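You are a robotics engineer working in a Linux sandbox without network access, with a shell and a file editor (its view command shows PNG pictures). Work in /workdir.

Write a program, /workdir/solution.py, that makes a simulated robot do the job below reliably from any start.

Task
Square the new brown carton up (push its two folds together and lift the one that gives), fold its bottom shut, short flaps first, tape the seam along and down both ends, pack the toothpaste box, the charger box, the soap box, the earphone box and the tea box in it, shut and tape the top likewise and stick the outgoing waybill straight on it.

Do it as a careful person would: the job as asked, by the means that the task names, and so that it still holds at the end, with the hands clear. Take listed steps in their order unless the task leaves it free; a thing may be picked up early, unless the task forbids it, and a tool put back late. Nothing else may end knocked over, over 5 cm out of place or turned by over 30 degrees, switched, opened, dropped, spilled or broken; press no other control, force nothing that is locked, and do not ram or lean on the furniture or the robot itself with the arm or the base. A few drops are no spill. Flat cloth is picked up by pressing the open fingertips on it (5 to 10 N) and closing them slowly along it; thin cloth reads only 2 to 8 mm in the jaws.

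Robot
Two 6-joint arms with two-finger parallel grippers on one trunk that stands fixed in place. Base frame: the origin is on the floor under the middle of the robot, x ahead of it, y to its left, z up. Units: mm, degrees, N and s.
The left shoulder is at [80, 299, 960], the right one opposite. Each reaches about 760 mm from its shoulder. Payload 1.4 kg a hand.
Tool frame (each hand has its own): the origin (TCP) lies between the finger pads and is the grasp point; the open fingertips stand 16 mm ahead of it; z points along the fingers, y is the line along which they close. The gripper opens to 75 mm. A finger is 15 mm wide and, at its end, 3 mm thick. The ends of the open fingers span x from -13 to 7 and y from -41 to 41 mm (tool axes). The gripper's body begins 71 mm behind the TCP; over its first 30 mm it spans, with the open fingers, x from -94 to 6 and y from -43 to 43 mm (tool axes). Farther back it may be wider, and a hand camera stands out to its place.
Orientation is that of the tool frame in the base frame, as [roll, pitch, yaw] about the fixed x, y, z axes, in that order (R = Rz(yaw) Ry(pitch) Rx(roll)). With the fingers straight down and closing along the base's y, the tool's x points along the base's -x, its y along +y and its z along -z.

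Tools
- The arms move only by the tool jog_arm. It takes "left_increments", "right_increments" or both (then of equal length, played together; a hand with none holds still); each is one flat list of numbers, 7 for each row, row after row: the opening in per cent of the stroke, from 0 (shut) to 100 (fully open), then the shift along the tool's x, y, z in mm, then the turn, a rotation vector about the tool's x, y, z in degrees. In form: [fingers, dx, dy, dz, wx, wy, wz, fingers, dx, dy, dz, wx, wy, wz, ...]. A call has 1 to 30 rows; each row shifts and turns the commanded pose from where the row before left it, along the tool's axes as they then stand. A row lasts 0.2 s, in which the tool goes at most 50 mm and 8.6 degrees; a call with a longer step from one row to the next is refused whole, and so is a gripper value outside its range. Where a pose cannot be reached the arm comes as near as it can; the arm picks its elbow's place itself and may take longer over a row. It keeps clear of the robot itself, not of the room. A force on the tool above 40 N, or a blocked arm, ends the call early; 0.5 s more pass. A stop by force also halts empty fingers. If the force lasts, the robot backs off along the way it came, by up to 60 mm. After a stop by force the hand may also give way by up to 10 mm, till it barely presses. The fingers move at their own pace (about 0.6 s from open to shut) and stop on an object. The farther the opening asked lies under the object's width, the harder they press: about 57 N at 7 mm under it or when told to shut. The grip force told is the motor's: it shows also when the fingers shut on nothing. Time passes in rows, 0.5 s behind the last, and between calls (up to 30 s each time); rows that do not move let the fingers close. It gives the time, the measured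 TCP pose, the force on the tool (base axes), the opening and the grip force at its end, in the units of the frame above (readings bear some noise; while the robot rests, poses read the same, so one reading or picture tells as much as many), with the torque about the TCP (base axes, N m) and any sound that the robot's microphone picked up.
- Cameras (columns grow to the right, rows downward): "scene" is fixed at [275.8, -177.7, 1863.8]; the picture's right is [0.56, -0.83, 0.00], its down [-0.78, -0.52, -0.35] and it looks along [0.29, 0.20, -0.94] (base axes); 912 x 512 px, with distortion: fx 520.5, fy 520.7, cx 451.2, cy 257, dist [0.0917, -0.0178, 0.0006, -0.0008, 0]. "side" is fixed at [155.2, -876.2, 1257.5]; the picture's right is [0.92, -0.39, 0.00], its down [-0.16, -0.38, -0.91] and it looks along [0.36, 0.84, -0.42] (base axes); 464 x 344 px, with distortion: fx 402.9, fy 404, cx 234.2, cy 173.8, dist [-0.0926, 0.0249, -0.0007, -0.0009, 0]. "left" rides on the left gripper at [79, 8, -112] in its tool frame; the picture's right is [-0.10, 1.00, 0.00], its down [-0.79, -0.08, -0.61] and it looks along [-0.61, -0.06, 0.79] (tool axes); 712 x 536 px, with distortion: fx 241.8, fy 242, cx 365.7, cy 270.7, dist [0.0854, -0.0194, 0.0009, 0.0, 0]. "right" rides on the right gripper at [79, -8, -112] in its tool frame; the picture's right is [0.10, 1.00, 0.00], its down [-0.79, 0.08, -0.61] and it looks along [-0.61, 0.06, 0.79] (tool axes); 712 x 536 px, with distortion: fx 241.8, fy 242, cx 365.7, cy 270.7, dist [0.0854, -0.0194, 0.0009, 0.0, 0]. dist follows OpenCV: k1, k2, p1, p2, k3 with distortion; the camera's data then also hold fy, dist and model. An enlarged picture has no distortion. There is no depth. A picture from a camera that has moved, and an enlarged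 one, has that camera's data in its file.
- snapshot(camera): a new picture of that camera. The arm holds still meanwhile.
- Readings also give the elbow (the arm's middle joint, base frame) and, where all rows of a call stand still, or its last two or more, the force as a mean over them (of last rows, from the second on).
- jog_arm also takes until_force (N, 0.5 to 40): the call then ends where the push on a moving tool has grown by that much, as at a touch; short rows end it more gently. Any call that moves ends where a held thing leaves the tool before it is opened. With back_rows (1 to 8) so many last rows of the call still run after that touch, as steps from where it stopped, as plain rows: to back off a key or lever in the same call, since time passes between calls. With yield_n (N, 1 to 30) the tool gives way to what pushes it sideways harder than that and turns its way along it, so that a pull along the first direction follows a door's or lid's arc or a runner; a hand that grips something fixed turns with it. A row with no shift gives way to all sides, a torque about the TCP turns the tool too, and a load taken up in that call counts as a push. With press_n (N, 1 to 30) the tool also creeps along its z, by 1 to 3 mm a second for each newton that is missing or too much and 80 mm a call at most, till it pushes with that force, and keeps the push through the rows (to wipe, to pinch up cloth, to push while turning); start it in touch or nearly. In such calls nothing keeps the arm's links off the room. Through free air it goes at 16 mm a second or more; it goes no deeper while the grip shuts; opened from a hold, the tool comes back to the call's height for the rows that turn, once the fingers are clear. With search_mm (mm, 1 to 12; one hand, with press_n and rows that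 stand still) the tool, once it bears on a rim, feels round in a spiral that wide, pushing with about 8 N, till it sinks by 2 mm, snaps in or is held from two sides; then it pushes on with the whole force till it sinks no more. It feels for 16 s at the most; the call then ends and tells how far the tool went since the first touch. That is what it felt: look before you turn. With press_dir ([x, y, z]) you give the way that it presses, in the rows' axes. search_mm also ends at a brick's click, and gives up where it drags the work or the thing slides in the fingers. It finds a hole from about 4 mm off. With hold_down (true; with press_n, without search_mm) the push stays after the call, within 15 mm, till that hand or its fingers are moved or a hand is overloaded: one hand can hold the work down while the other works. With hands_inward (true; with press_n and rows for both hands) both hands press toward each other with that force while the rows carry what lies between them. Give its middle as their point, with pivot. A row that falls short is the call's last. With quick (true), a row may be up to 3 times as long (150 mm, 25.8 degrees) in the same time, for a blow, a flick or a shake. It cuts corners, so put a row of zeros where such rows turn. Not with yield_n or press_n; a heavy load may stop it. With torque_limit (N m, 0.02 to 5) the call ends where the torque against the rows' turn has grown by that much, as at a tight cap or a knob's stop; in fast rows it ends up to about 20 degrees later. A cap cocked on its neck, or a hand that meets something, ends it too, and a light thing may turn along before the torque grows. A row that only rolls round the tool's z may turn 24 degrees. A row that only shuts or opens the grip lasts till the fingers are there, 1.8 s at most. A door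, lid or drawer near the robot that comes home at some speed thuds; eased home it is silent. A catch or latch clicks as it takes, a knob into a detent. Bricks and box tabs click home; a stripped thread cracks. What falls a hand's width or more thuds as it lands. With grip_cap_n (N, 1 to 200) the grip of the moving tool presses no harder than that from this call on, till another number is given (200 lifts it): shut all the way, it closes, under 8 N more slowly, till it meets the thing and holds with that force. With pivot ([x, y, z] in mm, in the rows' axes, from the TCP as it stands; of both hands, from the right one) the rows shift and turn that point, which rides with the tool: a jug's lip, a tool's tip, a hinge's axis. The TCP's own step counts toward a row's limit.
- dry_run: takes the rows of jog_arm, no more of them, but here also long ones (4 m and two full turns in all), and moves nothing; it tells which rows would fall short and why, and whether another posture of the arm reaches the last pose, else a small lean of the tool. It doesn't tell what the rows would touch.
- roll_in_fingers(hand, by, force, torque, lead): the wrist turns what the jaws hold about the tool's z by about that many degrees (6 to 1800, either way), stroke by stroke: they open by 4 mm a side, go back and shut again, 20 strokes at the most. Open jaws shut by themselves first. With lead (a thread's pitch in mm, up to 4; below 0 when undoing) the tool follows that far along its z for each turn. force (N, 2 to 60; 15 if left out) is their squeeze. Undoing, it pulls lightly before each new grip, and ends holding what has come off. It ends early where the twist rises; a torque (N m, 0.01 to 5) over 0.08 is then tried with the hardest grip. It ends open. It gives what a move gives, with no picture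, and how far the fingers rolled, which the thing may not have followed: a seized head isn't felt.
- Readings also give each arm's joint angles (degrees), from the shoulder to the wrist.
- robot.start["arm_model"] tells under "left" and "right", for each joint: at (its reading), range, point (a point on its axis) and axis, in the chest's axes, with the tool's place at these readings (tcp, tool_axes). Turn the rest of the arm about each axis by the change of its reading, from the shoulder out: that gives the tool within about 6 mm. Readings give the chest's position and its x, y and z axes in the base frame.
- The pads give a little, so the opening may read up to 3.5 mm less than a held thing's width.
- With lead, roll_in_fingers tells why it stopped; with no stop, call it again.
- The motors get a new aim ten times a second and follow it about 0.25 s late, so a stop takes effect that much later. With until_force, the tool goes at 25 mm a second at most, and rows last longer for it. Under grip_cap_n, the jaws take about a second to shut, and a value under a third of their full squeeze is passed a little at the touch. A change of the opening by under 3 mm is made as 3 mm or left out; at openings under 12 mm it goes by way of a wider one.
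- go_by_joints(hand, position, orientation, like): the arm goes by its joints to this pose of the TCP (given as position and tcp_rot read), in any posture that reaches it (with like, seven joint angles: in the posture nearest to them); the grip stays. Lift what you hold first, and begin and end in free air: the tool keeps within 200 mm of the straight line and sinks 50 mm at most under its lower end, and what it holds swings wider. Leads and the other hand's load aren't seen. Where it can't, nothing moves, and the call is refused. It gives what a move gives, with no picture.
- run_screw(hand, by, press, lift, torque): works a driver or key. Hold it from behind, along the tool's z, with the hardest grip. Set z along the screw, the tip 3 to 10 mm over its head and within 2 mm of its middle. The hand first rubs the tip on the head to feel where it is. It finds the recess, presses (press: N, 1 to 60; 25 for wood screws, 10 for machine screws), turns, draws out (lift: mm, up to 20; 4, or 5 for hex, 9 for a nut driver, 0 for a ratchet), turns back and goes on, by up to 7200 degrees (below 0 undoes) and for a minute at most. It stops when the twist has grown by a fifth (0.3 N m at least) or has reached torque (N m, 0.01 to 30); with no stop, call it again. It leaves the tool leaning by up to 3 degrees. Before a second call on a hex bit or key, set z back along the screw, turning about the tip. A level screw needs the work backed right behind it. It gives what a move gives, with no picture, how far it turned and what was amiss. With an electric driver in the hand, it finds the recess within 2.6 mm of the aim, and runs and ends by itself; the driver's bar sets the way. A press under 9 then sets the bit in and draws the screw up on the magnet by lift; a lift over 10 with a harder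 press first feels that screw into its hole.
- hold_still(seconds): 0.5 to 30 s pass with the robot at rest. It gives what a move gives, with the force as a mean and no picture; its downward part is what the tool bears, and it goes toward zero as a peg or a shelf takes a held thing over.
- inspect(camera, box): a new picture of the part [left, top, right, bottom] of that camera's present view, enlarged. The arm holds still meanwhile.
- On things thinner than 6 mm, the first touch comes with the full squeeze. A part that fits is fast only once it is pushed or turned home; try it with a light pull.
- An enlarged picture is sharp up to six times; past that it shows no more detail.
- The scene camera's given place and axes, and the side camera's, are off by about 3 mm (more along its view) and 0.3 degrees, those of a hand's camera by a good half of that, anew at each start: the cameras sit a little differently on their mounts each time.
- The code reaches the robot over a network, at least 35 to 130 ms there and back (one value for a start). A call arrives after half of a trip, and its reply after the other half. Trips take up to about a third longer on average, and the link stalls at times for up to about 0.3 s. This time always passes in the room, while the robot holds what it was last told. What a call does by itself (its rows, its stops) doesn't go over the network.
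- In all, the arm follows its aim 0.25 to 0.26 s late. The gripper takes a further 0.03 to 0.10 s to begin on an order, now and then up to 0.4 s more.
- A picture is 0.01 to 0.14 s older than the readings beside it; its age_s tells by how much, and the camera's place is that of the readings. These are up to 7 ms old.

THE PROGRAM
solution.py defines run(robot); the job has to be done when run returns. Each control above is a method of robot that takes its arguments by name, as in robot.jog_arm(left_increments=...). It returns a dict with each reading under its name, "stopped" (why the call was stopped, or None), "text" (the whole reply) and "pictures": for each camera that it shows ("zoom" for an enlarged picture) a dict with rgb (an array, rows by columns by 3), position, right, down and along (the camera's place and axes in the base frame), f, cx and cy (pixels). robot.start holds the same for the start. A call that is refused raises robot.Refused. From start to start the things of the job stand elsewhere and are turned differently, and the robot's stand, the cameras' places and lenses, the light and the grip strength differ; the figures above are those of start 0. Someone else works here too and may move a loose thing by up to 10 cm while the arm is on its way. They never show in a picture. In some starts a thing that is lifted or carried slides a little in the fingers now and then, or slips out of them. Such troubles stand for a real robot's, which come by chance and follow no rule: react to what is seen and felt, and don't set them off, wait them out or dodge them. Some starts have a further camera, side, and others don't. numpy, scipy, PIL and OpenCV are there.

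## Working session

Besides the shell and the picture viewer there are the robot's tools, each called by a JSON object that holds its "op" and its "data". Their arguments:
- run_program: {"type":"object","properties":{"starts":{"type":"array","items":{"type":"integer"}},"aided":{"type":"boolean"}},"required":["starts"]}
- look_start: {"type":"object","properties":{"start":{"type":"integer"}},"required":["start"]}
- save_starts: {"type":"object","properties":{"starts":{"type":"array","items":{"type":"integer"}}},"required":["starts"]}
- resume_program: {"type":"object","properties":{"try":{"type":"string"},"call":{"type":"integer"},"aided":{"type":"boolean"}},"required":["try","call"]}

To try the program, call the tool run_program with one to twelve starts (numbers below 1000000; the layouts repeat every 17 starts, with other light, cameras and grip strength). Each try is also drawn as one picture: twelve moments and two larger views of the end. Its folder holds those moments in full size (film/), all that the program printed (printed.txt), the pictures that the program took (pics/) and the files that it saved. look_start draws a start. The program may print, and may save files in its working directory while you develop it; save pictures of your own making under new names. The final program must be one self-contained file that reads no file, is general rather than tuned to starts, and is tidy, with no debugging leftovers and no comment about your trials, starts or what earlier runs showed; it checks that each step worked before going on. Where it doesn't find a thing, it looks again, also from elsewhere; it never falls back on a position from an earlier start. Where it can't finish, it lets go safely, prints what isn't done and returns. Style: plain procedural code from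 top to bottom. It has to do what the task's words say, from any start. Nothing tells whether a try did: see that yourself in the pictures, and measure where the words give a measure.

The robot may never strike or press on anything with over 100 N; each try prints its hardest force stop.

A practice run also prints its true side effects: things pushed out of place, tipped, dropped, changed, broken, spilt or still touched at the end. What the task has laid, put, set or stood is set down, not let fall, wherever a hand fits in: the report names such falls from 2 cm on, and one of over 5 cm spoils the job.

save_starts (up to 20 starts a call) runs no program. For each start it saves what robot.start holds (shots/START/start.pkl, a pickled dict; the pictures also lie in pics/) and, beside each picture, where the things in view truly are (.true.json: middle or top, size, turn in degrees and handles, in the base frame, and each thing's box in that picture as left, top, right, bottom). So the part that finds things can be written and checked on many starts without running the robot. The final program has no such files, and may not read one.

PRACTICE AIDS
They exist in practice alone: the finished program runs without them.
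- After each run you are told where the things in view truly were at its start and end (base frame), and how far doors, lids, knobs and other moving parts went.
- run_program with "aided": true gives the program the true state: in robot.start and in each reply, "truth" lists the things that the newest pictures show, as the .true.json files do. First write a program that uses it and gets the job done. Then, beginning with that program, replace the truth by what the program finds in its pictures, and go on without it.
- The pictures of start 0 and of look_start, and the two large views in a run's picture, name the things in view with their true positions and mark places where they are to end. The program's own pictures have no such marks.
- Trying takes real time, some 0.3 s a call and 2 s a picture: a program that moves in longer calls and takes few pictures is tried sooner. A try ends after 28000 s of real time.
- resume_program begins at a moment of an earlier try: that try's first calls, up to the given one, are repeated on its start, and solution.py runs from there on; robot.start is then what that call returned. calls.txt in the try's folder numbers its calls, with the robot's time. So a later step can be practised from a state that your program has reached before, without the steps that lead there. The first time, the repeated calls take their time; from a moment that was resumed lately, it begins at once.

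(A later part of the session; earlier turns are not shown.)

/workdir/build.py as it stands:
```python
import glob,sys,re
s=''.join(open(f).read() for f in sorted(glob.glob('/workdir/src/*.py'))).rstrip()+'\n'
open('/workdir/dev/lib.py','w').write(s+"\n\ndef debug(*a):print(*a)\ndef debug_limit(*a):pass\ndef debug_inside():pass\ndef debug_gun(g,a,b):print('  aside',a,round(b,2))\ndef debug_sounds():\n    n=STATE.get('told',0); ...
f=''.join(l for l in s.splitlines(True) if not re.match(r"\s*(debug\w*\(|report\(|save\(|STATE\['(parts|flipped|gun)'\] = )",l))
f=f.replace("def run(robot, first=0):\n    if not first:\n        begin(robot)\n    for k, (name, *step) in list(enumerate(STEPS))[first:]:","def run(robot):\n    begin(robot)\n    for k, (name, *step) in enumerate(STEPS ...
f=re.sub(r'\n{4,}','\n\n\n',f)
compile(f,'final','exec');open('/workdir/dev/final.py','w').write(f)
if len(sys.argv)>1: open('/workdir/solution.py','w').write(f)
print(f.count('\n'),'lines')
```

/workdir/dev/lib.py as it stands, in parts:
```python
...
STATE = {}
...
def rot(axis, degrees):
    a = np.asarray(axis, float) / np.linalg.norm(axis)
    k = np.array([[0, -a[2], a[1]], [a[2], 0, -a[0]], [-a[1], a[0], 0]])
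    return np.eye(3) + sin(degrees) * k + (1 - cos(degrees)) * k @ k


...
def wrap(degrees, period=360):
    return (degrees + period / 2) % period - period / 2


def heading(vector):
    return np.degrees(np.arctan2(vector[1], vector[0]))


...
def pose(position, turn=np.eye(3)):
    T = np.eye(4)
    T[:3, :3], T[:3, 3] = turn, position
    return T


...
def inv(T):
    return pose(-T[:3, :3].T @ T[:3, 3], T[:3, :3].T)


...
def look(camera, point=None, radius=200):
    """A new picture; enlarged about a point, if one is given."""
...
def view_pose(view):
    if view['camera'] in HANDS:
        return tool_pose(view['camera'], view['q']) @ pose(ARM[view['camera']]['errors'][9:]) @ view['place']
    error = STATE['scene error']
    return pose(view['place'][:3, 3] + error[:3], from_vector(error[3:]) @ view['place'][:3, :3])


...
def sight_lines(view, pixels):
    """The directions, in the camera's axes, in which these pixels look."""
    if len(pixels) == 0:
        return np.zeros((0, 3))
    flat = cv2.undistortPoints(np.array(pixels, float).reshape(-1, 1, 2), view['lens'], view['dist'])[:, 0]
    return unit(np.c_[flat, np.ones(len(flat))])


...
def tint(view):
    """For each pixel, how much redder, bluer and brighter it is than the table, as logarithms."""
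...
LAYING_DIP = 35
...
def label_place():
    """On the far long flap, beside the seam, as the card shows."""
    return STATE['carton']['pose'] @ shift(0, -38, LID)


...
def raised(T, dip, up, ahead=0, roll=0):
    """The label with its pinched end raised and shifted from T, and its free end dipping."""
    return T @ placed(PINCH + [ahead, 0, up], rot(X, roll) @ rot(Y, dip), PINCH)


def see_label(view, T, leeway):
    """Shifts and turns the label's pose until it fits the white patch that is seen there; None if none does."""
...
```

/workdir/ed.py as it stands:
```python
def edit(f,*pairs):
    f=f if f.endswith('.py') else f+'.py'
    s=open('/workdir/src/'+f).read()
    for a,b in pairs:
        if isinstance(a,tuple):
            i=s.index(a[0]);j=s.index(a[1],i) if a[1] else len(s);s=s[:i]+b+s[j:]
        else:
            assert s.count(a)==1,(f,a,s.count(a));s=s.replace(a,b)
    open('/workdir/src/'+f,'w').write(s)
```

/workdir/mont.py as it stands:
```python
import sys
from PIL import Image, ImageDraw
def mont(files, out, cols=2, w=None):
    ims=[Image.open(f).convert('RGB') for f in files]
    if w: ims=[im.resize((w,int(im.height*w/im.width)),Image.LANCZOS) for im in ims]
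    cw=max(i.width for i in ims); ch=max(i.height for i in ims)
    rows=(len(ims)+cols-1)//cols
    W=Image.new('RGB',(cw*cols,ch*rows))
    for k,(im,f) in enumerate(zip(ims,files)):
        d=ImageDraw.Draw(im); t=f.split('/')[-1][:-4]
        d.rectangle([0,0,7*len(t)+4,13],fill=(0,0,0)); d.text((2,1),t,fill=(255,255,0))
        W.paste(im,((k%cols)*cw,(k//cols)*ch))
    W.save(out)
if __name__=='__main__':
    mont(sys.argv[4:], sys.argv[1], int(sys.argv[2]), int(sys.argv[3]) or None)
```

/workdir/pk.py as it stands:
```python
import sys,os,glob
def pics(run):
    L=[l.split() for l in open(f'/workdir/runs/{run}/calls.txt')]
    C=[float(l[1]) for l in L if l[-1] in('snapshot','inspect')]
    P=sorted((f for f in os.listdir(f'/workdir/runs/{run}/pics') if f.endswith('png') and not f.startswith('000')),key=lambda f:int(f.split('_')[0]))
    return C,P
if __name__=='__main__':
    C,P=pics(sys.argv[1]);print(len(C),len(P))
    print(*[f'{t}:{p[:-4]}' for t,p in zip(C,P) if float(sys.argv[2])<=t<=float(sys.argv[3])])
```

```bash
cd /workdir
python pk.py 144_start221 480 1100; python pk.py 144_start212 1400 1900
```

```text
143 143
499.5:328_zoom 503.6:331_right 508.2:334_right 508.3:335_scene 513.0:340_right 520.0:348_right 529.9:355_zoom 544.5:361_zoom 570.8:381_zoom 575.1:384_zoom 579.2:387_zoom 625.3:418_zoom 630.5:421_right 635.2:424_scene 640.3:427_right 643.4:430_left 646.0:433_right 651.0:436_right 655.5:438_scene 657.8:441_left 662.9:444_right 665.8:447_left 668.3:450_right 673.9:453_right 678.0:455_scene 680.1:458_left 685.2:461_right 688.4:464_left 691.0:467_right 698.3:470_right 702.4:472_scene 705.1:475_left 710.2:478_right 713.0:481_left 716.6:484_left 720.0:487_left 722.5:490_right 740.2:501_zoom 745.5:504_right 749.8:506_scene 755.1:509_right 758.2:512_left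 761.0:515_right 766.0:518_right 770.4:520_scene 773.3:523_left 778.4:526_right 781.0:529_right 786.2:532_right 790.2:534_scene 793.1:537_left 798.3:540_right 800.8:543_right 811.6:547_right 816.2:549_scene 818.8:552_left 823.9:555_right 826.8:558_left 829.5:561_right 832.2:564_right 849.9:574_zoom 855.2:577_right 859.5:580_scene 864.7:583_right 867.8:586_left 870.3:589_right 875.5:592_right 879.9:594_scene 882.8:597_left 887.9:600_right 890.5:603_right 895.6:606_right 899.7:608_scene 902.6:611_left 907.7:614_right 910.4:617_right 919.5:620_right 923.4:622_scene 925.9:625_left 931.0:628_right 933.9:631_left 936.5:634_right 954.1:644_zoom 959.3:647_right 963.8:649_scene 969.0:652_right 972.2:655_left 977.3:658_right 981.1:660_scene 984.0:663_left 989.1:666_right 991.6:669_right 996.8:672_right 1000.8:674_scene 1003.9:677_left 1009.0:680_right 1011.5:683_right 1022.1:687_right 1026.6:689_scene 1029.1:692_left 1034.2:695_right 1037.3:698_left 1040.0:701_right 1042.7:704_right
146 146
1409.7:975_zoom 1413.2:980_zoom 1415.4:982_zoom 1416.5:984_zoom 1454.5:1003_zoom 1454.7:1004_zoom 1454.8:1005_zoom 1529.7:1030_zoom 1529.8:1031_zoom 1533.7:1037_zoom 1533.8:1038_zoom 1607.8:1063_zoom 1607.9:1064_zoom 1611.9:1070_zoom 1612.1:1071_zoom 1686.4:1096_zoom 1686.6:1097_zoom 1690.6:1103_zoom 1690.8:1104_zoom 1765.0:1129_zoom 1765.2:1130_zoom 1769.1:1136_zoom 1769.3:1137_zoom 1845.3:1161_zoom 1845.5:1162_zoom
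```

View /workdir/runs/144_start221/film.png

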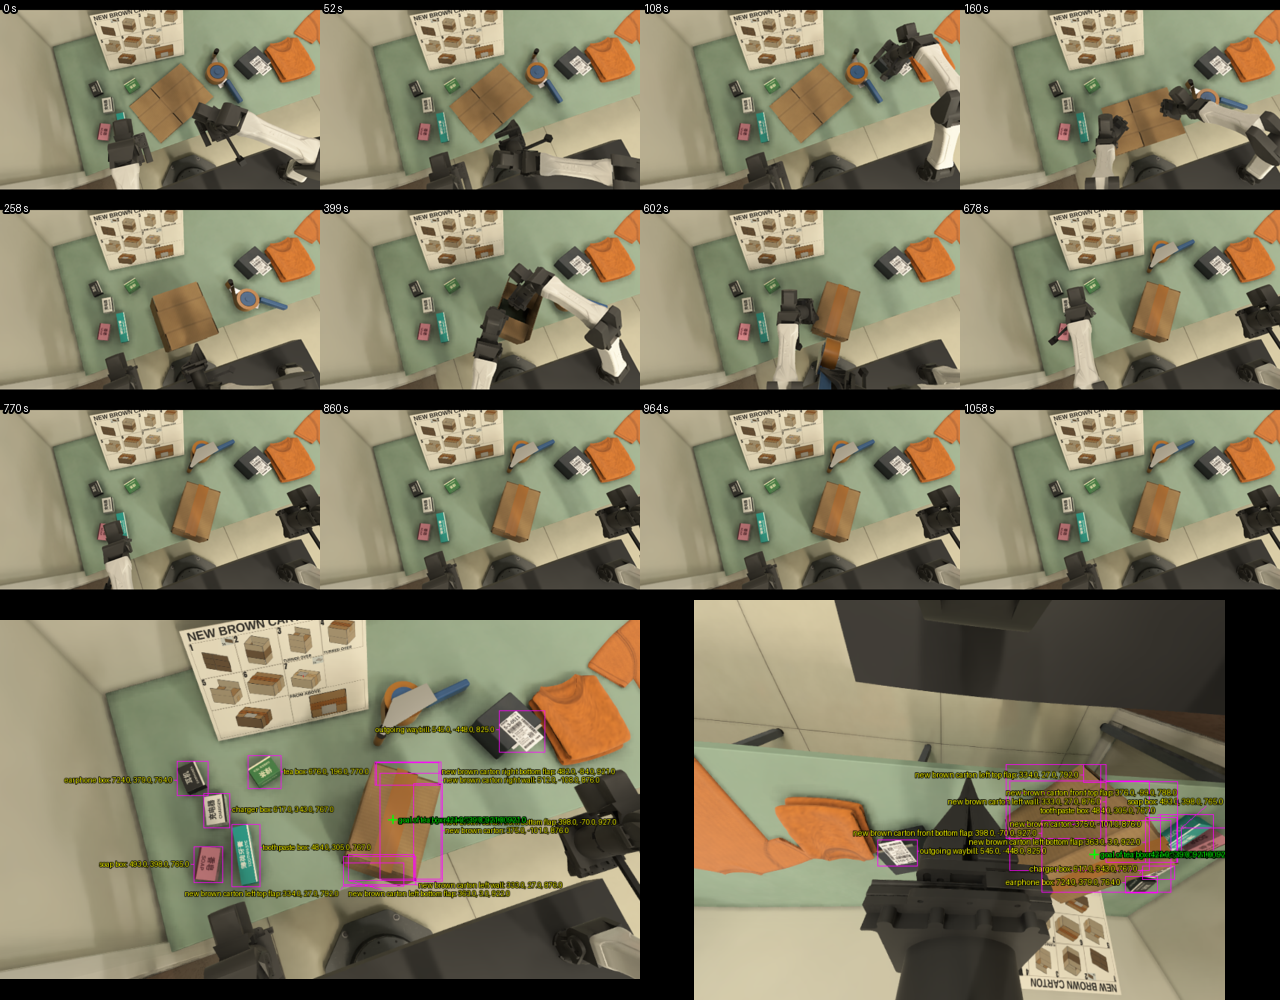

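```bash
cd /workdir && awk '$2>575 && $2<632' runs/144_start221/calls.txt | tr '\n' ';'; echo; a=runs/144_start221; python mont.py view/m.png 3 520 $a/pics/387_zoom.png $a/film/06_602s.png $a/pics/418_zoom.png $a/pics/421_right.png $a/pics/424_scene.png $a/pics/436_right.png; grep -n "def quiet" -A48 dev/aid.py
```

```text
340 575.1 s inspect;341 577.1 s jog_arm;342 579.1 s jog_arm;343 579.2 s inspect;344 581.2 s jog_arm;345 582.5 s jog_arm;346 583.5 s jog_arm;347 584.7 s jog_arm;348 585.7 s jog_arm;349 586.7 s jog_arm;350 587.7 s jog_arm;351 588.8 s jog_arm;352 589.8 s jog_arm;353 590.8 s jog_arm;354 591.8 s jog_arm;355 592.6 s jog_arm;356 593.4 s jog_arm;357 594.2 s jog_arm;358 595.5 s jog_arm;359 596.9 s jog_arm;360 598.5 s jog_arm;361 600.1 s jog_arm;362 601.7 s jog_arm;363 604.9 s jog_arm;364 607.3 s jog_arm;365 614.6 s jog_arm;366 615.4 s jog_arm;367 616.8 s jog_arm;368 618.0 s jog_arm;369 618.8 s jog_arm;370 623.6 s jog_arm;371 624.4 s jog_arm;372 625.2 s jog_arm;373 625.3 s inspect;374 629.3 s jog_arm;375 630.4 s hold_still;376 630.5 s snapshot;
101:def quiet(robot,fn):
102-    """runs fn, writes the full log to log.txt and prints only a digest"""
103-    hook();f=open('log.txt','w',buffering=1);L=[]
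104-    def pr(*a,**k):
105-        b=io.StringIO();builtins.print(*a,file=b,**k);t=b.getvalue();f.write(t);L.append(t)
106-    lib.print=pr;globals()['print']=pr
107-    import sys
108-    tf=open('trace.txt','w',buffering=1);send0=lib.send
109-    def send(tracks,*a,**k):
110-        ok=None
111-        try:send0(tracks,*a,**k);ok=True
112-        finally:note_trace(tracks,ok)
113-    def note_trace(tracks,ok):
114-        fr=sys._getframe(2);names=[]
115-        while fr and len(names)<3:
116-            if fr.f_code.co_name not in('<lambda>','run'):names.append(fr.f_code.co_name)
117-            fr=fr.f_back
118-        r=STATE['reply']
119-        tf.write('%.1f %s %s\n'%(r['clock'],'<'.join(names),' | '.join('%s at %s off %s give %d F %s gap %.1f'%(h[0],xf(where(h),ARM[h]['point']).round().astype(int),off_aim(h).round().astype(int),np.linalg.norm(ARM[h]['sent'][:3,3]-reading(h)[:3,3]),np.round(r[h+'_contact_force']).astype(int),finger_gap(h)) for h in tracks)+('' if ok else ' CUT')))
120-    lib.send=send
121-    try:fn()
122-    except Exception:
123-        import traceback;pr(traceback.format_exc())
124-    finally:
125-        steps=[l for l in L if l.startswith('STEP')]
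126-        builtins.print(steps[-1].strip() if steps else '','| cuts',sum(l.startswith('cut short') for l in L),'retries',sum(l.startswith('again') for l in L),'|',L[-1].split('Not done')[0][-400:])
```

View /workdir/view/m.png

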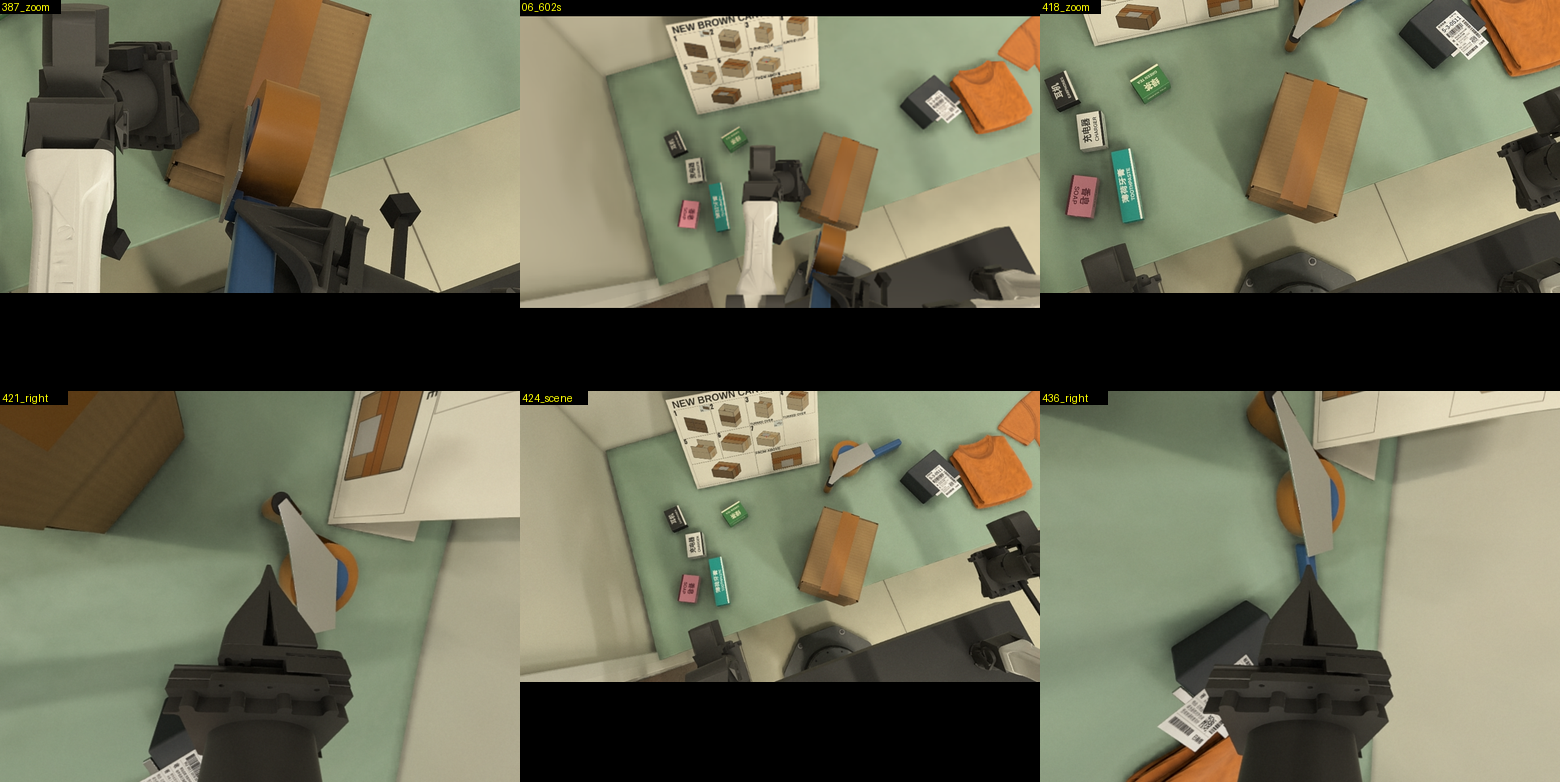

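```bash
cd /workdir && cat > solution.py <<'E'
def run(robot):
    s=robot.start
    print(s.get('text','')[:1500]); print(s.get('stopped'))
    r=robot.snapshot(camera='scene')
    print([t for t in r['truth'] if 'gun' in t['name']])
    r=robot.snapshot(camera='right')
    print([t for t in r['truth'] if 'gun' in t['name']])
E
```

```text
(no output)
```

{"op": "resume_program", "data": {"try": "144_start221", "call": 365, "aided": true}}

```text
start 221: the program ran to its end; ended at 615 s after 2 calls; force stops 0; side effects: none; picture: runs/145_start221/film.png
truly, at the start (base frame, mm): new brown carton middle [505.0, 99.0, 752.0], turned -68.0 degrees; toothpaste box middle [484.0, 305.0, 767.0], turned -7.0 degrees; new brown carton inside top [463.0, 82.0, 828.0], turned -68.0 degrees; charger box middle [617.0, 343.0, 767.0], turned -9.0 degrees; soap box middle [493.0, 398.0, 765.0], turned 154.0 degrees; earphone box middle [724.0, 379.0, 764.0], turned 6.0 degrees; tea box middle [676.0, 196.0, 770.0], turned 105.0 degrees; outgoing waybill middle [545.0, -448.0, 825.0], turned -69.0 degrees; new brown carton front bottom flap middle [422.0, 66.0, 752.0], turned to 0.0 degrees (shut 90.0, open 0.0); new brown carton back bottom flap middle [478.0, -73.0, 761.0], turned to 0.0 degrees (shut 90.0, open 0.0); new brown carton left bottom flap middle [413.0, 100.0, 758.0], turned to 0.0 degrees (shut 90.0, open 0.0); door lever middle [189.0, 572.0, 1021.0], turned to -0.0 degrees (shut 0.0, open 40.0); new brown carton right bottom flap middle [495.0, -104.0, 754.0], turned to -0.0 degrees (shut 90.0, open 0.0); new brown carton left wall middle [492.0, 131.0, 758.0], turned to 2.0 degrees (shut 90.0, open 0.0); new brown carton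 back wall middle [560.0, -40.0, 761.0], turned to 178.0 degrees (shut 90.0, open 0.0); new brown carton left top flap middle [571.0, 163.0, 758.0], turned to 0.0 degrees (shut 90.0, open 0.0)
truly, at the end (base frame, mm): new brown carton middle [375.0, -101.0, 876.0], turned -37.0 degrees; toothpaste box middle [484.0, 305.0, 767.0], turned -7.0 degrees; new brown carton inside top [421.0, -39.0, 921.0], turned -37.0 degrees; charger box middle [617.0, 343.0, 767.0], turned -9.0 degrees; soap box middle [493.0, 398.0, 765.0], turned 154.0 degrees; earphone box middle [724.0, 379.0, 764.0], turned 6.0 degrees; tea box middle [676.0, 196.0, 770.0], turned 105.0 degrees; outgoing waybill middle [545.0, -448.0, 825.0], turned -69.0 degrees; new brown carton right bottom flap middle [482.0, -84.0, 921.0], turned to 92.9 degrees (shut 90.0, open 0.0); door lever middle [189.0, 572.0, 1021.0], turned to -0.0 degrees (shut 0.0, open 40.0); new brown carton right wall middle [512.0, -108.0, 876.0], turned to 88.4 degrees (shut 90.0, open 0.0); new brown carton back bottom flap middle [447.0, -11.0, 927.0], turned to 90.4 degrees (shut 90.0, open 0.0); new brown carton front bottom flap middle [398.0, -70.0, 927.0], turned to 90.4 degrees (shut 90.0, open 0.0); new brown carton left wall middle [333.0, 27.0, 876.0], turned to 88.4 degrees (shut 90.0, open 0.0); new brown carton back wall middle [470.0, 20.0, 876.0], turned to 91.6 degrees (shut 90.0, open 0.0); new brown carton left bottom flap middle [363.0, 3.0, 922.0], turned to 91.3 degrees (shut 90.0, open 0.0)
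truly, parts that move: new brown carton front bottom flap turns from 90 (shut) to 0 (open) degrees: 0 at the start, 0 to 90.5 on the way, 90.4 at the end; new brown carton back bottom flap turns from 90 (shut) to 0 (open) degrees: 0 at the start, -11.6 to 90.5 on the way, 90.4 at the end; new brown carton left bottom flap turns from 90 (shut) to 0 (open) degrees: 0 at the start, -0.3 to 151 on the way, 91.3 at the end; door lever turns from 0 (shut) to 40 (open) degrees: -0 at the start, -0 to -0 on the way, -0 at the end; new brown carton right bottom flap turns from 90 (shut) to 0 (open) degrees: -0 at the start, -1 to 153.3 on the way, 92.9 at the end; new brown carton left wall turns from 90 (shut) to 0 (open) degrees: 2 at the start, 2 to 135 on the way, 88.4 at the end; new brown carton back wall turns from 90 (shut) to 0 (open) degrees: 178 at the start, 45 to 178 on the way, 91.6 at the end; new brown carton left top flap turns from 90 (shut) to 0 (open) degrees: 0 at the start, 0 to 6.1 on the way, 1 at the end
clock: 614.6
left_position: [203.9, 303.1, 1009.7]
left_tcp_rot: [-177.9, 0.3, -178.7]
left_contact_force: [2.3, -1.4, 0.7]
left_wrist_torque: [-0.07, -0.04, 0.06]
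left_finger_gap: 0.0
left_grip_force: 43.9
left_joint angles: [-3.1, -18.2, 0.0, 113.0, 85.0, 87.9, -1.8]
left_elbow: [-2.2, 297.1, 1210.9]
right_position: [617.6, -179.4, 1145.1]
right_tcp_rot: [97.9, -11.6, 84.7]
right_contact_force: [-0.7, 0.5, -0.4]
right_wrist_torque: [-0.1, 0.12, -0.05]
right_finger_gap: 0.0
right_grip_force: 44.3
right_joint angles: [12.7, 12.8, 0.0, 102.1, -16.8, 106.3, 104.0]
right_elbow: [135.9, -283.0, 1216.9]
right joints allow a turn about the tool's z of: [10.0, -220.0]
chest position: [-0.1, 0.0, 960.0]
chest axes: [[1.0, 0.0, 0.0], [0.0, 1.0, 0.0], [0.0, 0.0, 1.0]]
heard: thud
stopped in row 30 (right hand): the held thing left the tool; the commanded pose is now the measured one
stopped in row 30 (right hand): the held thing left the tool; the commanded pose is now the measured one
[]
[]
```

```bash
cd /workdir; a=runs/144_start212/pics; python mont.py view/m.png 4 400 $a/975_zoom.png $a/980_zoom.png $a/982_zoom.png $a/984_zoom.png $a/1003_zoom.png $a/1004_zoom.png $a/1031_zoom.png $a/1162_zoom.png; ls runs/145*/pics
```

```text
413_scene.json
413_scene.png
414_right.json
414_right.png
```

View /workdir/view/m.png

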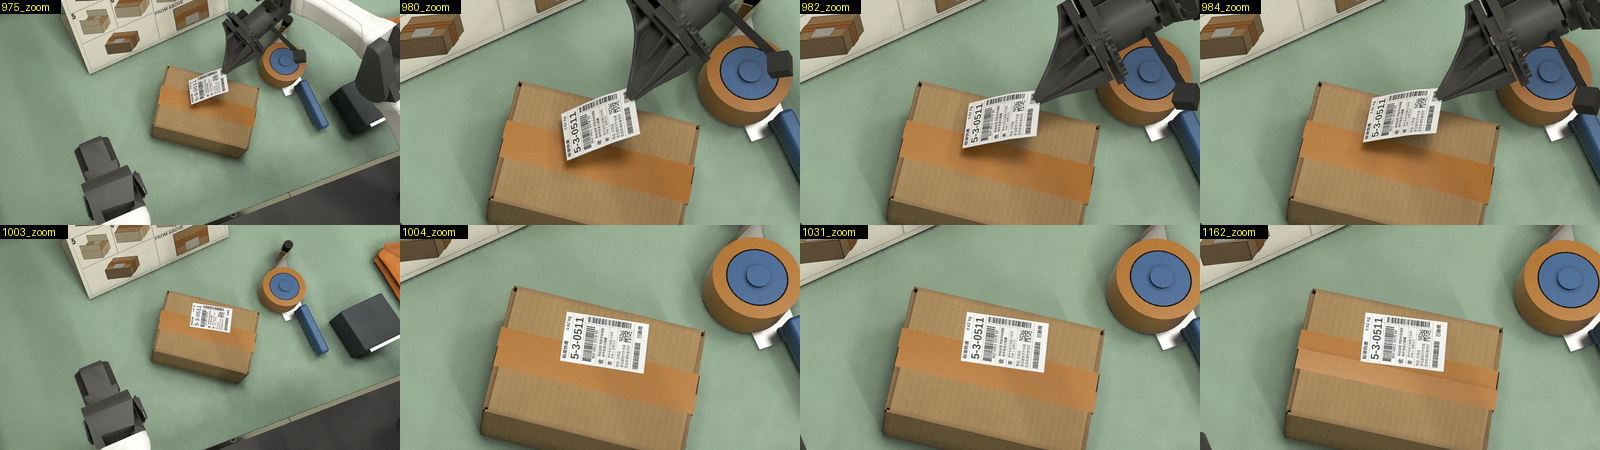

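```bash
cd /workdir && sed -n 1,40p dev/off.py; cat > e9.py <<'E'
# hanging label heading (fits) against laid heading
import sys,glob,json;sys.path.insert(0,'/workdir/dev')
import lib;from lib import *
from PIL import Image
from pk import pics
np.set_printoptions(precision=1,suppress=True,linewidth=170)
lib.debug=lambda *a:None
def load(d,p):
    j=json.load(open(d+p[:-3]+'json'));j['rgb']=np.asarray(Image.open(d+p).convert('RGB'))
    place=pose(j['position'],np.array([j['right'],j['down'],j['along']]).T)
    lens=np.array([[j['f'],0,j['cx']],[0,j.get('fy',j['f']),j['cy']],[0,0,1]])
    return dict(camera='scene',rgb=j['rgb'],lens=lens,dist=np.array(j.get('dist',np.zeros(5)),float),place=place,arms=[])
def data():
  for d in sorted(glob.glob('/workdir/runs/14[14]_*')+glob.glob('/workdir/runs/127_*')):
    run=d.split('/')[-1];d+='/pics/';C,P=pics(run)
    last=max(k for k,p in enumerate(P) if 'right' in p)
    Zs=list(zip(C,P))[last+1:]
    ks=[k for k in range(len(Zs)-1) if 28<Zs[k+1][0]-Zs[k][0]<50]
    if not ks:continue
    k=ks[0];STATE.update({'table colour':{},'scene error':np.zeros(6)})
    tint(load(d,[p for p in P if 'scene' in p][0]))
    hang,laid=load(d,Zs[k][1]),load(d,Zs[k+2][1])
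    h,w=laid['rgb'].shape[:2];T=view_pose(laid);r=sight_lines(laid,[[w/2,h/2]])[0]@T[:3,:3].T
    c=T[:3,3]+r*(855-T[2,3])/r[2];L=None
    for a in (50,42,58):
        L=L if L is not None else see_label(laid,pose(c,rot(Z,a)),FLAT)
    if L is not None:yield run,hang,L,c
FLAT=eval(sys.argv[1])
for run,hang,L,c in data():
    H=raised(pose(c,L[:3,:3]),LAYING_DIP+8,75,18);o=[]
    ray=inv(L)[:3,:3]@(view_pose(hang)[:3,3]-c)
    for lee in map(eval,sys.argv[2:]):
        S=see_label(hang,H,lee)
        o.append('none' if S is None else '%5.1f (dip %2.0f roll %3.0f)'%(wrap(heading(S[:3,0])-heading(L[:3,0])),-np.degrees(np.arcsin(S[2,0])),np.degrees(np.arctan2(S[2,1],S[2,2]))))
    print(run,'view',(ray[:2]/ray[2]*57).round(),*o)
E
grep -n "see_label(" src/*.py
```

```text
import sys; sys.path.insert(0,'/workdir/dev')
from aid import *
class R:pass
def load(run):
    s=int(run.split('start')[1])%17
    r=R();r.start=pickle.load(open(f'/workdir/shots/{s}/start.pkl','rb'));begin(r);THINGS.clear()
    return pickle.load(open(f'/workdir/runs/{run}/survey.pkl','rb'))
def sheet(ims,cols,w,name='view/m.png'):
    ims=[cv2.resize(np.asarray(i).astype('u1'),(w,int(w*ims[0].shape[0]/ims[0].shape[1])),interpolation=cv2.INTER_AREA) for i in ims];ims+=[ims[0]*0]*(-len(ims)%cols)
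    Image.fromarray(np.vstack([np.hstack(ims[i:i+cols]) for i in range(0,len(ims),cols)])).save('/workdir/'+name)
def overlay(v,blocks=(),lines=None):
    im=np.ascontiguousarray(v['rgb']).copy()
    for C in corners(blocks) if len(blocks) else ():
        for a in range(8):
            for b in(1,2,4):
                if not a&b:
                    u=project(v,np.linspace(C[a],C[a+b],6))
                    if (np.abs(u)<3000).all():cv2.polylines(im,[(u*16).astype('i4')],False,(0,255,255),1,cv2.LINE_AA,4)
    if lines is not None:
        for u in project(v,xf(view_pose(v),lines*100)):cv2.circle(im,tuple(u.round().astype(int)),2,(255,0,0),-1)
    return im
def loadcal(run):
    spot,views,tr=load(run);p,e,a=pickle.load(open('/workdir/view/cal.pkl','rb'))[run];STATE['scene error']=e
    for h in HANDS:ARM[h]['errors']=a[h]
    return p,views,tr
def rest(path):
    s=int(path.split('start')[1].split('/')[0])%17
    r=R();r.start=pickle.load(open(f'/workdir/shots/{s}/start.pkl','rb'));THINGS.clear();restore(r,path)
def thing_blocks(): return [b for n,T in THINGS.items() for b in bulk(n,T)]
def ortho(v,z=TABLE+30,xs=np.arange(800,100,-3),ys=np.arange(650,-650,-3)):
    P=grid(shift(z=z),xs,ys);im=sample(v,v['rgb'],P);w=unhidden(v,P);im[w==0]*=[1,.3,.3];return im
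src/l_label.py:30:def see_label(view, T, leeway):
src/l_label.py:83:        T = see_label(look('right', T[:3, 3], 90), T, [15, 15, 10, 5])
src/l_label.py:112:        T = see_label(look('scene', hanging[:3, 3], 130), hanging, [15, 15, 5, 8])
src/l_label.py:155:    return see_label(look('scene', label_place()[:3, 3], 130), label_place(), [15, 15, 1, 8])
```

```bash
cd /workdir && python - <<'E'
from ed import edit
edit('l_label',("return pose(T[:3, 3] + values[:3], rot(Z, values[3]) @ T[:3, :3])","return pose(T[:3, 3] + values[:3], rot(Z, values[3]) @ T[:3, :3] @ rot(Y, values[4]) @ rot(X, values[5]))"),
("LABEL)]), np.zeros(4), leeway","LABEL)]), np.zeros(6), leeway"),
("T, [15, 15, 10, 5])","T, [15, 15, 10, 5, 0, 0])"),("hanging, [15, 15, 5, 8])","hanging, [15, 15, 5, 8, 0, 0])"),("label_place(), [15, 15, 1, 8])","label_place(), [15, 15, 1, 8, 0, 0])"),
("Shifts and turns the label's pose until it fits the white patch that is seen there; None if none does.","Shifts, turns, dips and twists the label's pose until it fits the white patch that is seen there; None if none does."))
E
python build.py; python e9.py "[15,15,1,8,0,0]" "[15,15,5,8,0,0]" "[15,15,5,8,0,15]" "[15,15,5,8,10,15]" "[15,15,5,8,20,30]" 2>&1 | tail -30
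```

```text
2482 lines
127_start78 view [ 4. 20.]  -0.7 (dip 43 roll   0)  -1.2 (dip 43 roll  -1)  -0.6 (dip 42 roll  -1)  -0.6 (dip 42 roll  -1)
127_start79 view [-11.  17.]  -0.1 (dip 43 roll   0)   0.2 (dip 43 roll   0)   0.2 (dip 43 roll   1)   0.2 (dip 43 roll   1)
127_start80 view [ 7. -8.]   0.1 (dip 43 roll   0)  -0.4 (dip 43 roll  -2)  -0.4 (dip 43 roll  -2)  -0.5 (dip 43 roll  -2)
127_start81 view [ 1. 11.]  -0.3 (dip 43 roll   0)  -0.5 (dip 43 roll  -0)  -0.1 (dip 42 roll   0)  -0.1 (dip 42 roll   0)
141_start205 view [11. 17.]  -0.3 (dip 43 roll   0)  -0.1 (dip 43 roll   1)   0.5 (dip 42 roll   1)   0.5 (dip 42 roll   1)
141_start206 view [ 1. 18.]  -0.8 (dip 43 roll   0)  -1.5 (dip 43 roll  -3)  -0.6 (dip 41 roll  -1)  -0.6 (dip 41 roll  -1)
141_start207 view [-2. 15.]  -0.8 (dip 43 roll   0)  -1.2 (dip 43 roll  -2)  -0.3 (dip 41 roll  -1)  -0.2 (dip 41 roll  -1)
141_start208 view [-13.   5.]  -0.8 (dip 43 roll   0)  -0.7 (dip 43 roll   0)  -0.5 (dip 41 roll   0)  -0.5 (dip 41 roll   0)
141_start209 view [-1. 27.]  -0.6 (dip 43 roll   0)  -1.9 (dip 43 roll  -3)  -1.3 (dip 41 roll  -2)  -1.3 (dip 41 roll  -2)
141_start210 view [ 1. 16.]  -0.7 (dip 43 roll   0)  -0.6 (dip 43 roll   0)  -0.4 (dip 42 roll   1)  -0.4 (dip 42 roll   1)
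144_start211 view [-6. 18.]  -2.3 (dip 43 roll   0)  -3.3 (dip 43 roll  -2)  -2.5 (dip 41 roll  -2)  -2.5 (dip 41 roll  -2)
144_start212 view [ 6. 23.]  -4.3 (dip 43 roll   0)  -1.3 (dip 43 roll   5)   0.7 (dip 39 roll   8)   0.9 (dip 39 roll   8)
144_start213 view [-15.   8.]  -1.5 (dip 43 roll   0)  -0.9 (dip 43 roll   1)  -0.6 (dip 42 roll   3)  -0.6 (dip 42 roll   3)
144_start214 view [-0. 17.]  -1.6 (dip 43 roll   0)  -2.5 (dip 43 roll  -2)  -2.0 (dip 42 roll  -1)  -2.0 (dip 42 roll  -1)
144_start215 view [4. 6.]  -0.7 (dip 43 roll   0)  -0.9 (dip 43 roll  -1)  -0.8 (dip 42 roll  -1)  -0.8 (dip 42 roll  -1)
144_start216 view [ -9. -11.]   0.6 (dip 43 roll   0)  -0.0 (dip 43 roll  -1)  -0.5 (dip 42 roll  -2)  -0.5 (dip 42 roll  -2)
144_start217 view [-9. 13.]  -1.0 (dip 43 roll   0)  -1.3 (dip 43 roll  -1)  -0.9 (dip 42 roll  -0)  -0.9 (dip 42 roll  -0)
144_start218 view [-3. 18.]  -0.9 (dip 43 roll   0)  -1.7 (dip 43 roll  -3)  -1.0 (dip 41 roll  -1)  -1.0 (dip 41 roll  -1)
144_start219 view [4. 3.]  -0.1 (dip 43 roll   0)   0.1 (dip 43 roll   0)   0.1 (dip 42 roll   1)   0.1 (dip 42 roll   1)
144_start220 view [ 3. 15.]  -0.9 (dip 43 roll   0)  -1.2 (dip 43 roll  -1)  -0.7 (dip 42 roll  -1)  -0.7 (dip 42 roll  -1)
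144_start222 view [ 5. 14.]   0.1 (dip 43 roll   0)   0.3 (dip 43 roll   1)   0.8 (dip 42 roll   1)   0.8 (dip 42 roll   1)
```

```bash
cd /workdir && python - <<'E'
from ed import edit
edit('l_label',("""        T = see_label(look('scene', hanging[:3, 3], 130), hanging, [15, 15, 5, 8, 0, 0])
""","""        T = see_label(look('scene', hanging[:3, 3], 130), hanging, [15, 15, 5, 8, 10, 15])
"""))
E
sed -n 103,124p src/l_label.py; tail -8 src/l_label.py; grep -l "left the tool" runs/*/log.txt runs/*/printed.txt 2>/dev/null | tr '\n' ' '; echo; for f in $(grep -l "left the tool" runs/1[0-4]*/log.txt); do echo $f; grep -n "STEP\|left the tool" $f | grep -B1 "left the tool" | cut -c1-120; done; echo; echo whole runs past packing: $(grep -l "STEP 16" runs/1*/log.txt | wc -l); echo taped: $(grep -l "STEP 9" runs/1*/log.txt | wc -l); for s in $(ls -d runs/139_* runs/142_*); do grep -o "gap [0-9.]*" $s/trace.txt | head -0; done
```

```text
def hang_label(grip):
    """Brings the label over its place and turns it straight. Gives that place as the arm has to aim at it, or None if no label is seen."""
    aim = label_place()
    hanging = raised(aim, LAYING_DIP + 8, 75, 18)
    travel('right', raised(aim, LAYING_DIP, 75, 18) @ grip, surroundings())
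    if carton_moved():
        return hang_label(grip)
    for attempt in range(5):
        settle('right')
        T = see_label(look('scene', hanging[:3, 3], 130), hanging, [15, 15, 5, 8, 10, 15])
        if T is None:
            return aim if attempt else None
        if np.linalg.norm((T - hanging)[:2, 3]) < 4 and abs(wrap(heading(T[:3, 0]) - heading(hanging[:3, 0]))) < 1:
            break
        aim = blend(aim, hanging @ inv(T) @ aim, 0.8)
        follow(6, 2, right=raised(aim, LAYING_DIP, 75, 18) @ grip)
    return aim


def label_presser(ends, right_pose):
    """Gives the left hand's station for a point over the label, in the rotation that suits this stretch of it."""
    P = label_place()
            follow(10, left=press(x, y) + [left(aside[0] + x + 44, aside[1] + y, 0, 3.5 * along - 5 * Z)])
            report('stroke')
            if off_aim('right')[2] < -20:
                fail('the carton slides from under the hand that holds it')
    follow(12, left=[ARM['left']['aim'], lifted('left', 50)], right=[holding, lifted('right', 50, holding)])
    withdraw()
    if abs(wrap(heading(find_label()[:3, 0]) - seam_heading(STATE['carton']))) > 5:
        fail('the waybill does not lie straight on the carton')
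runs/113_start46/log.txt runs/123_start77/log.txt runs/129_start84/log.txt runs/129_start85/log.txt runs/131_start100/log.txt runs/145_start221/printed.txt 
runs/113_start46/log.txt
237:STEP 12 pack the charger box
263:cut short: 5 stopped in row 6 (left hand): the held thing left the tool; the commanded pose is now the measured one
264:again: stopped in row 6 (left hand): the held thing left the tool; the commanded pose is now the measured one
runs/123_start77/log.txt
220:STEP 11 pack the toothpaste box
243:cut short: 3 stopped in row 6 (left hand): the held thing left the tool; the commanded pose is now the measured one
244:again: stopped in row 6 (left hand): the held thing left the tool; the commanded pose is now the measured one
runs/129_start84/log.txt
4:STEP 1 lay the tape gun ready
13:cut short: 75 stopped in row 9 (right hand): the held thing left the tool; the commanded pose is now the measured one
14:again: stopped in row 9 (right hand): the held thing left the tool; the commanded pose is now the measured one
runs/129_start85/log.txt
292:STEP 15 pack the tea box
300:cut short: 26 stopped in row 5 (left hand): the held thing left the tool; the commanded pose is now the measured one
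301:again: stopped in row 5 (left hand): the held thing left the tool; the commanded pose is now the measured one
runs/131_start100/log.txt
449:STEP 21 lay the waybill on
453:cut short: 6 stopped in row 5 (right hand): the held thing left the tool; the commanded pose is now the measured one
454:again: stopped in row 5 (right hand): the held thing left the tool; the commanded pose is now the measured one

whole runs past packing: 43
taped: 48
```

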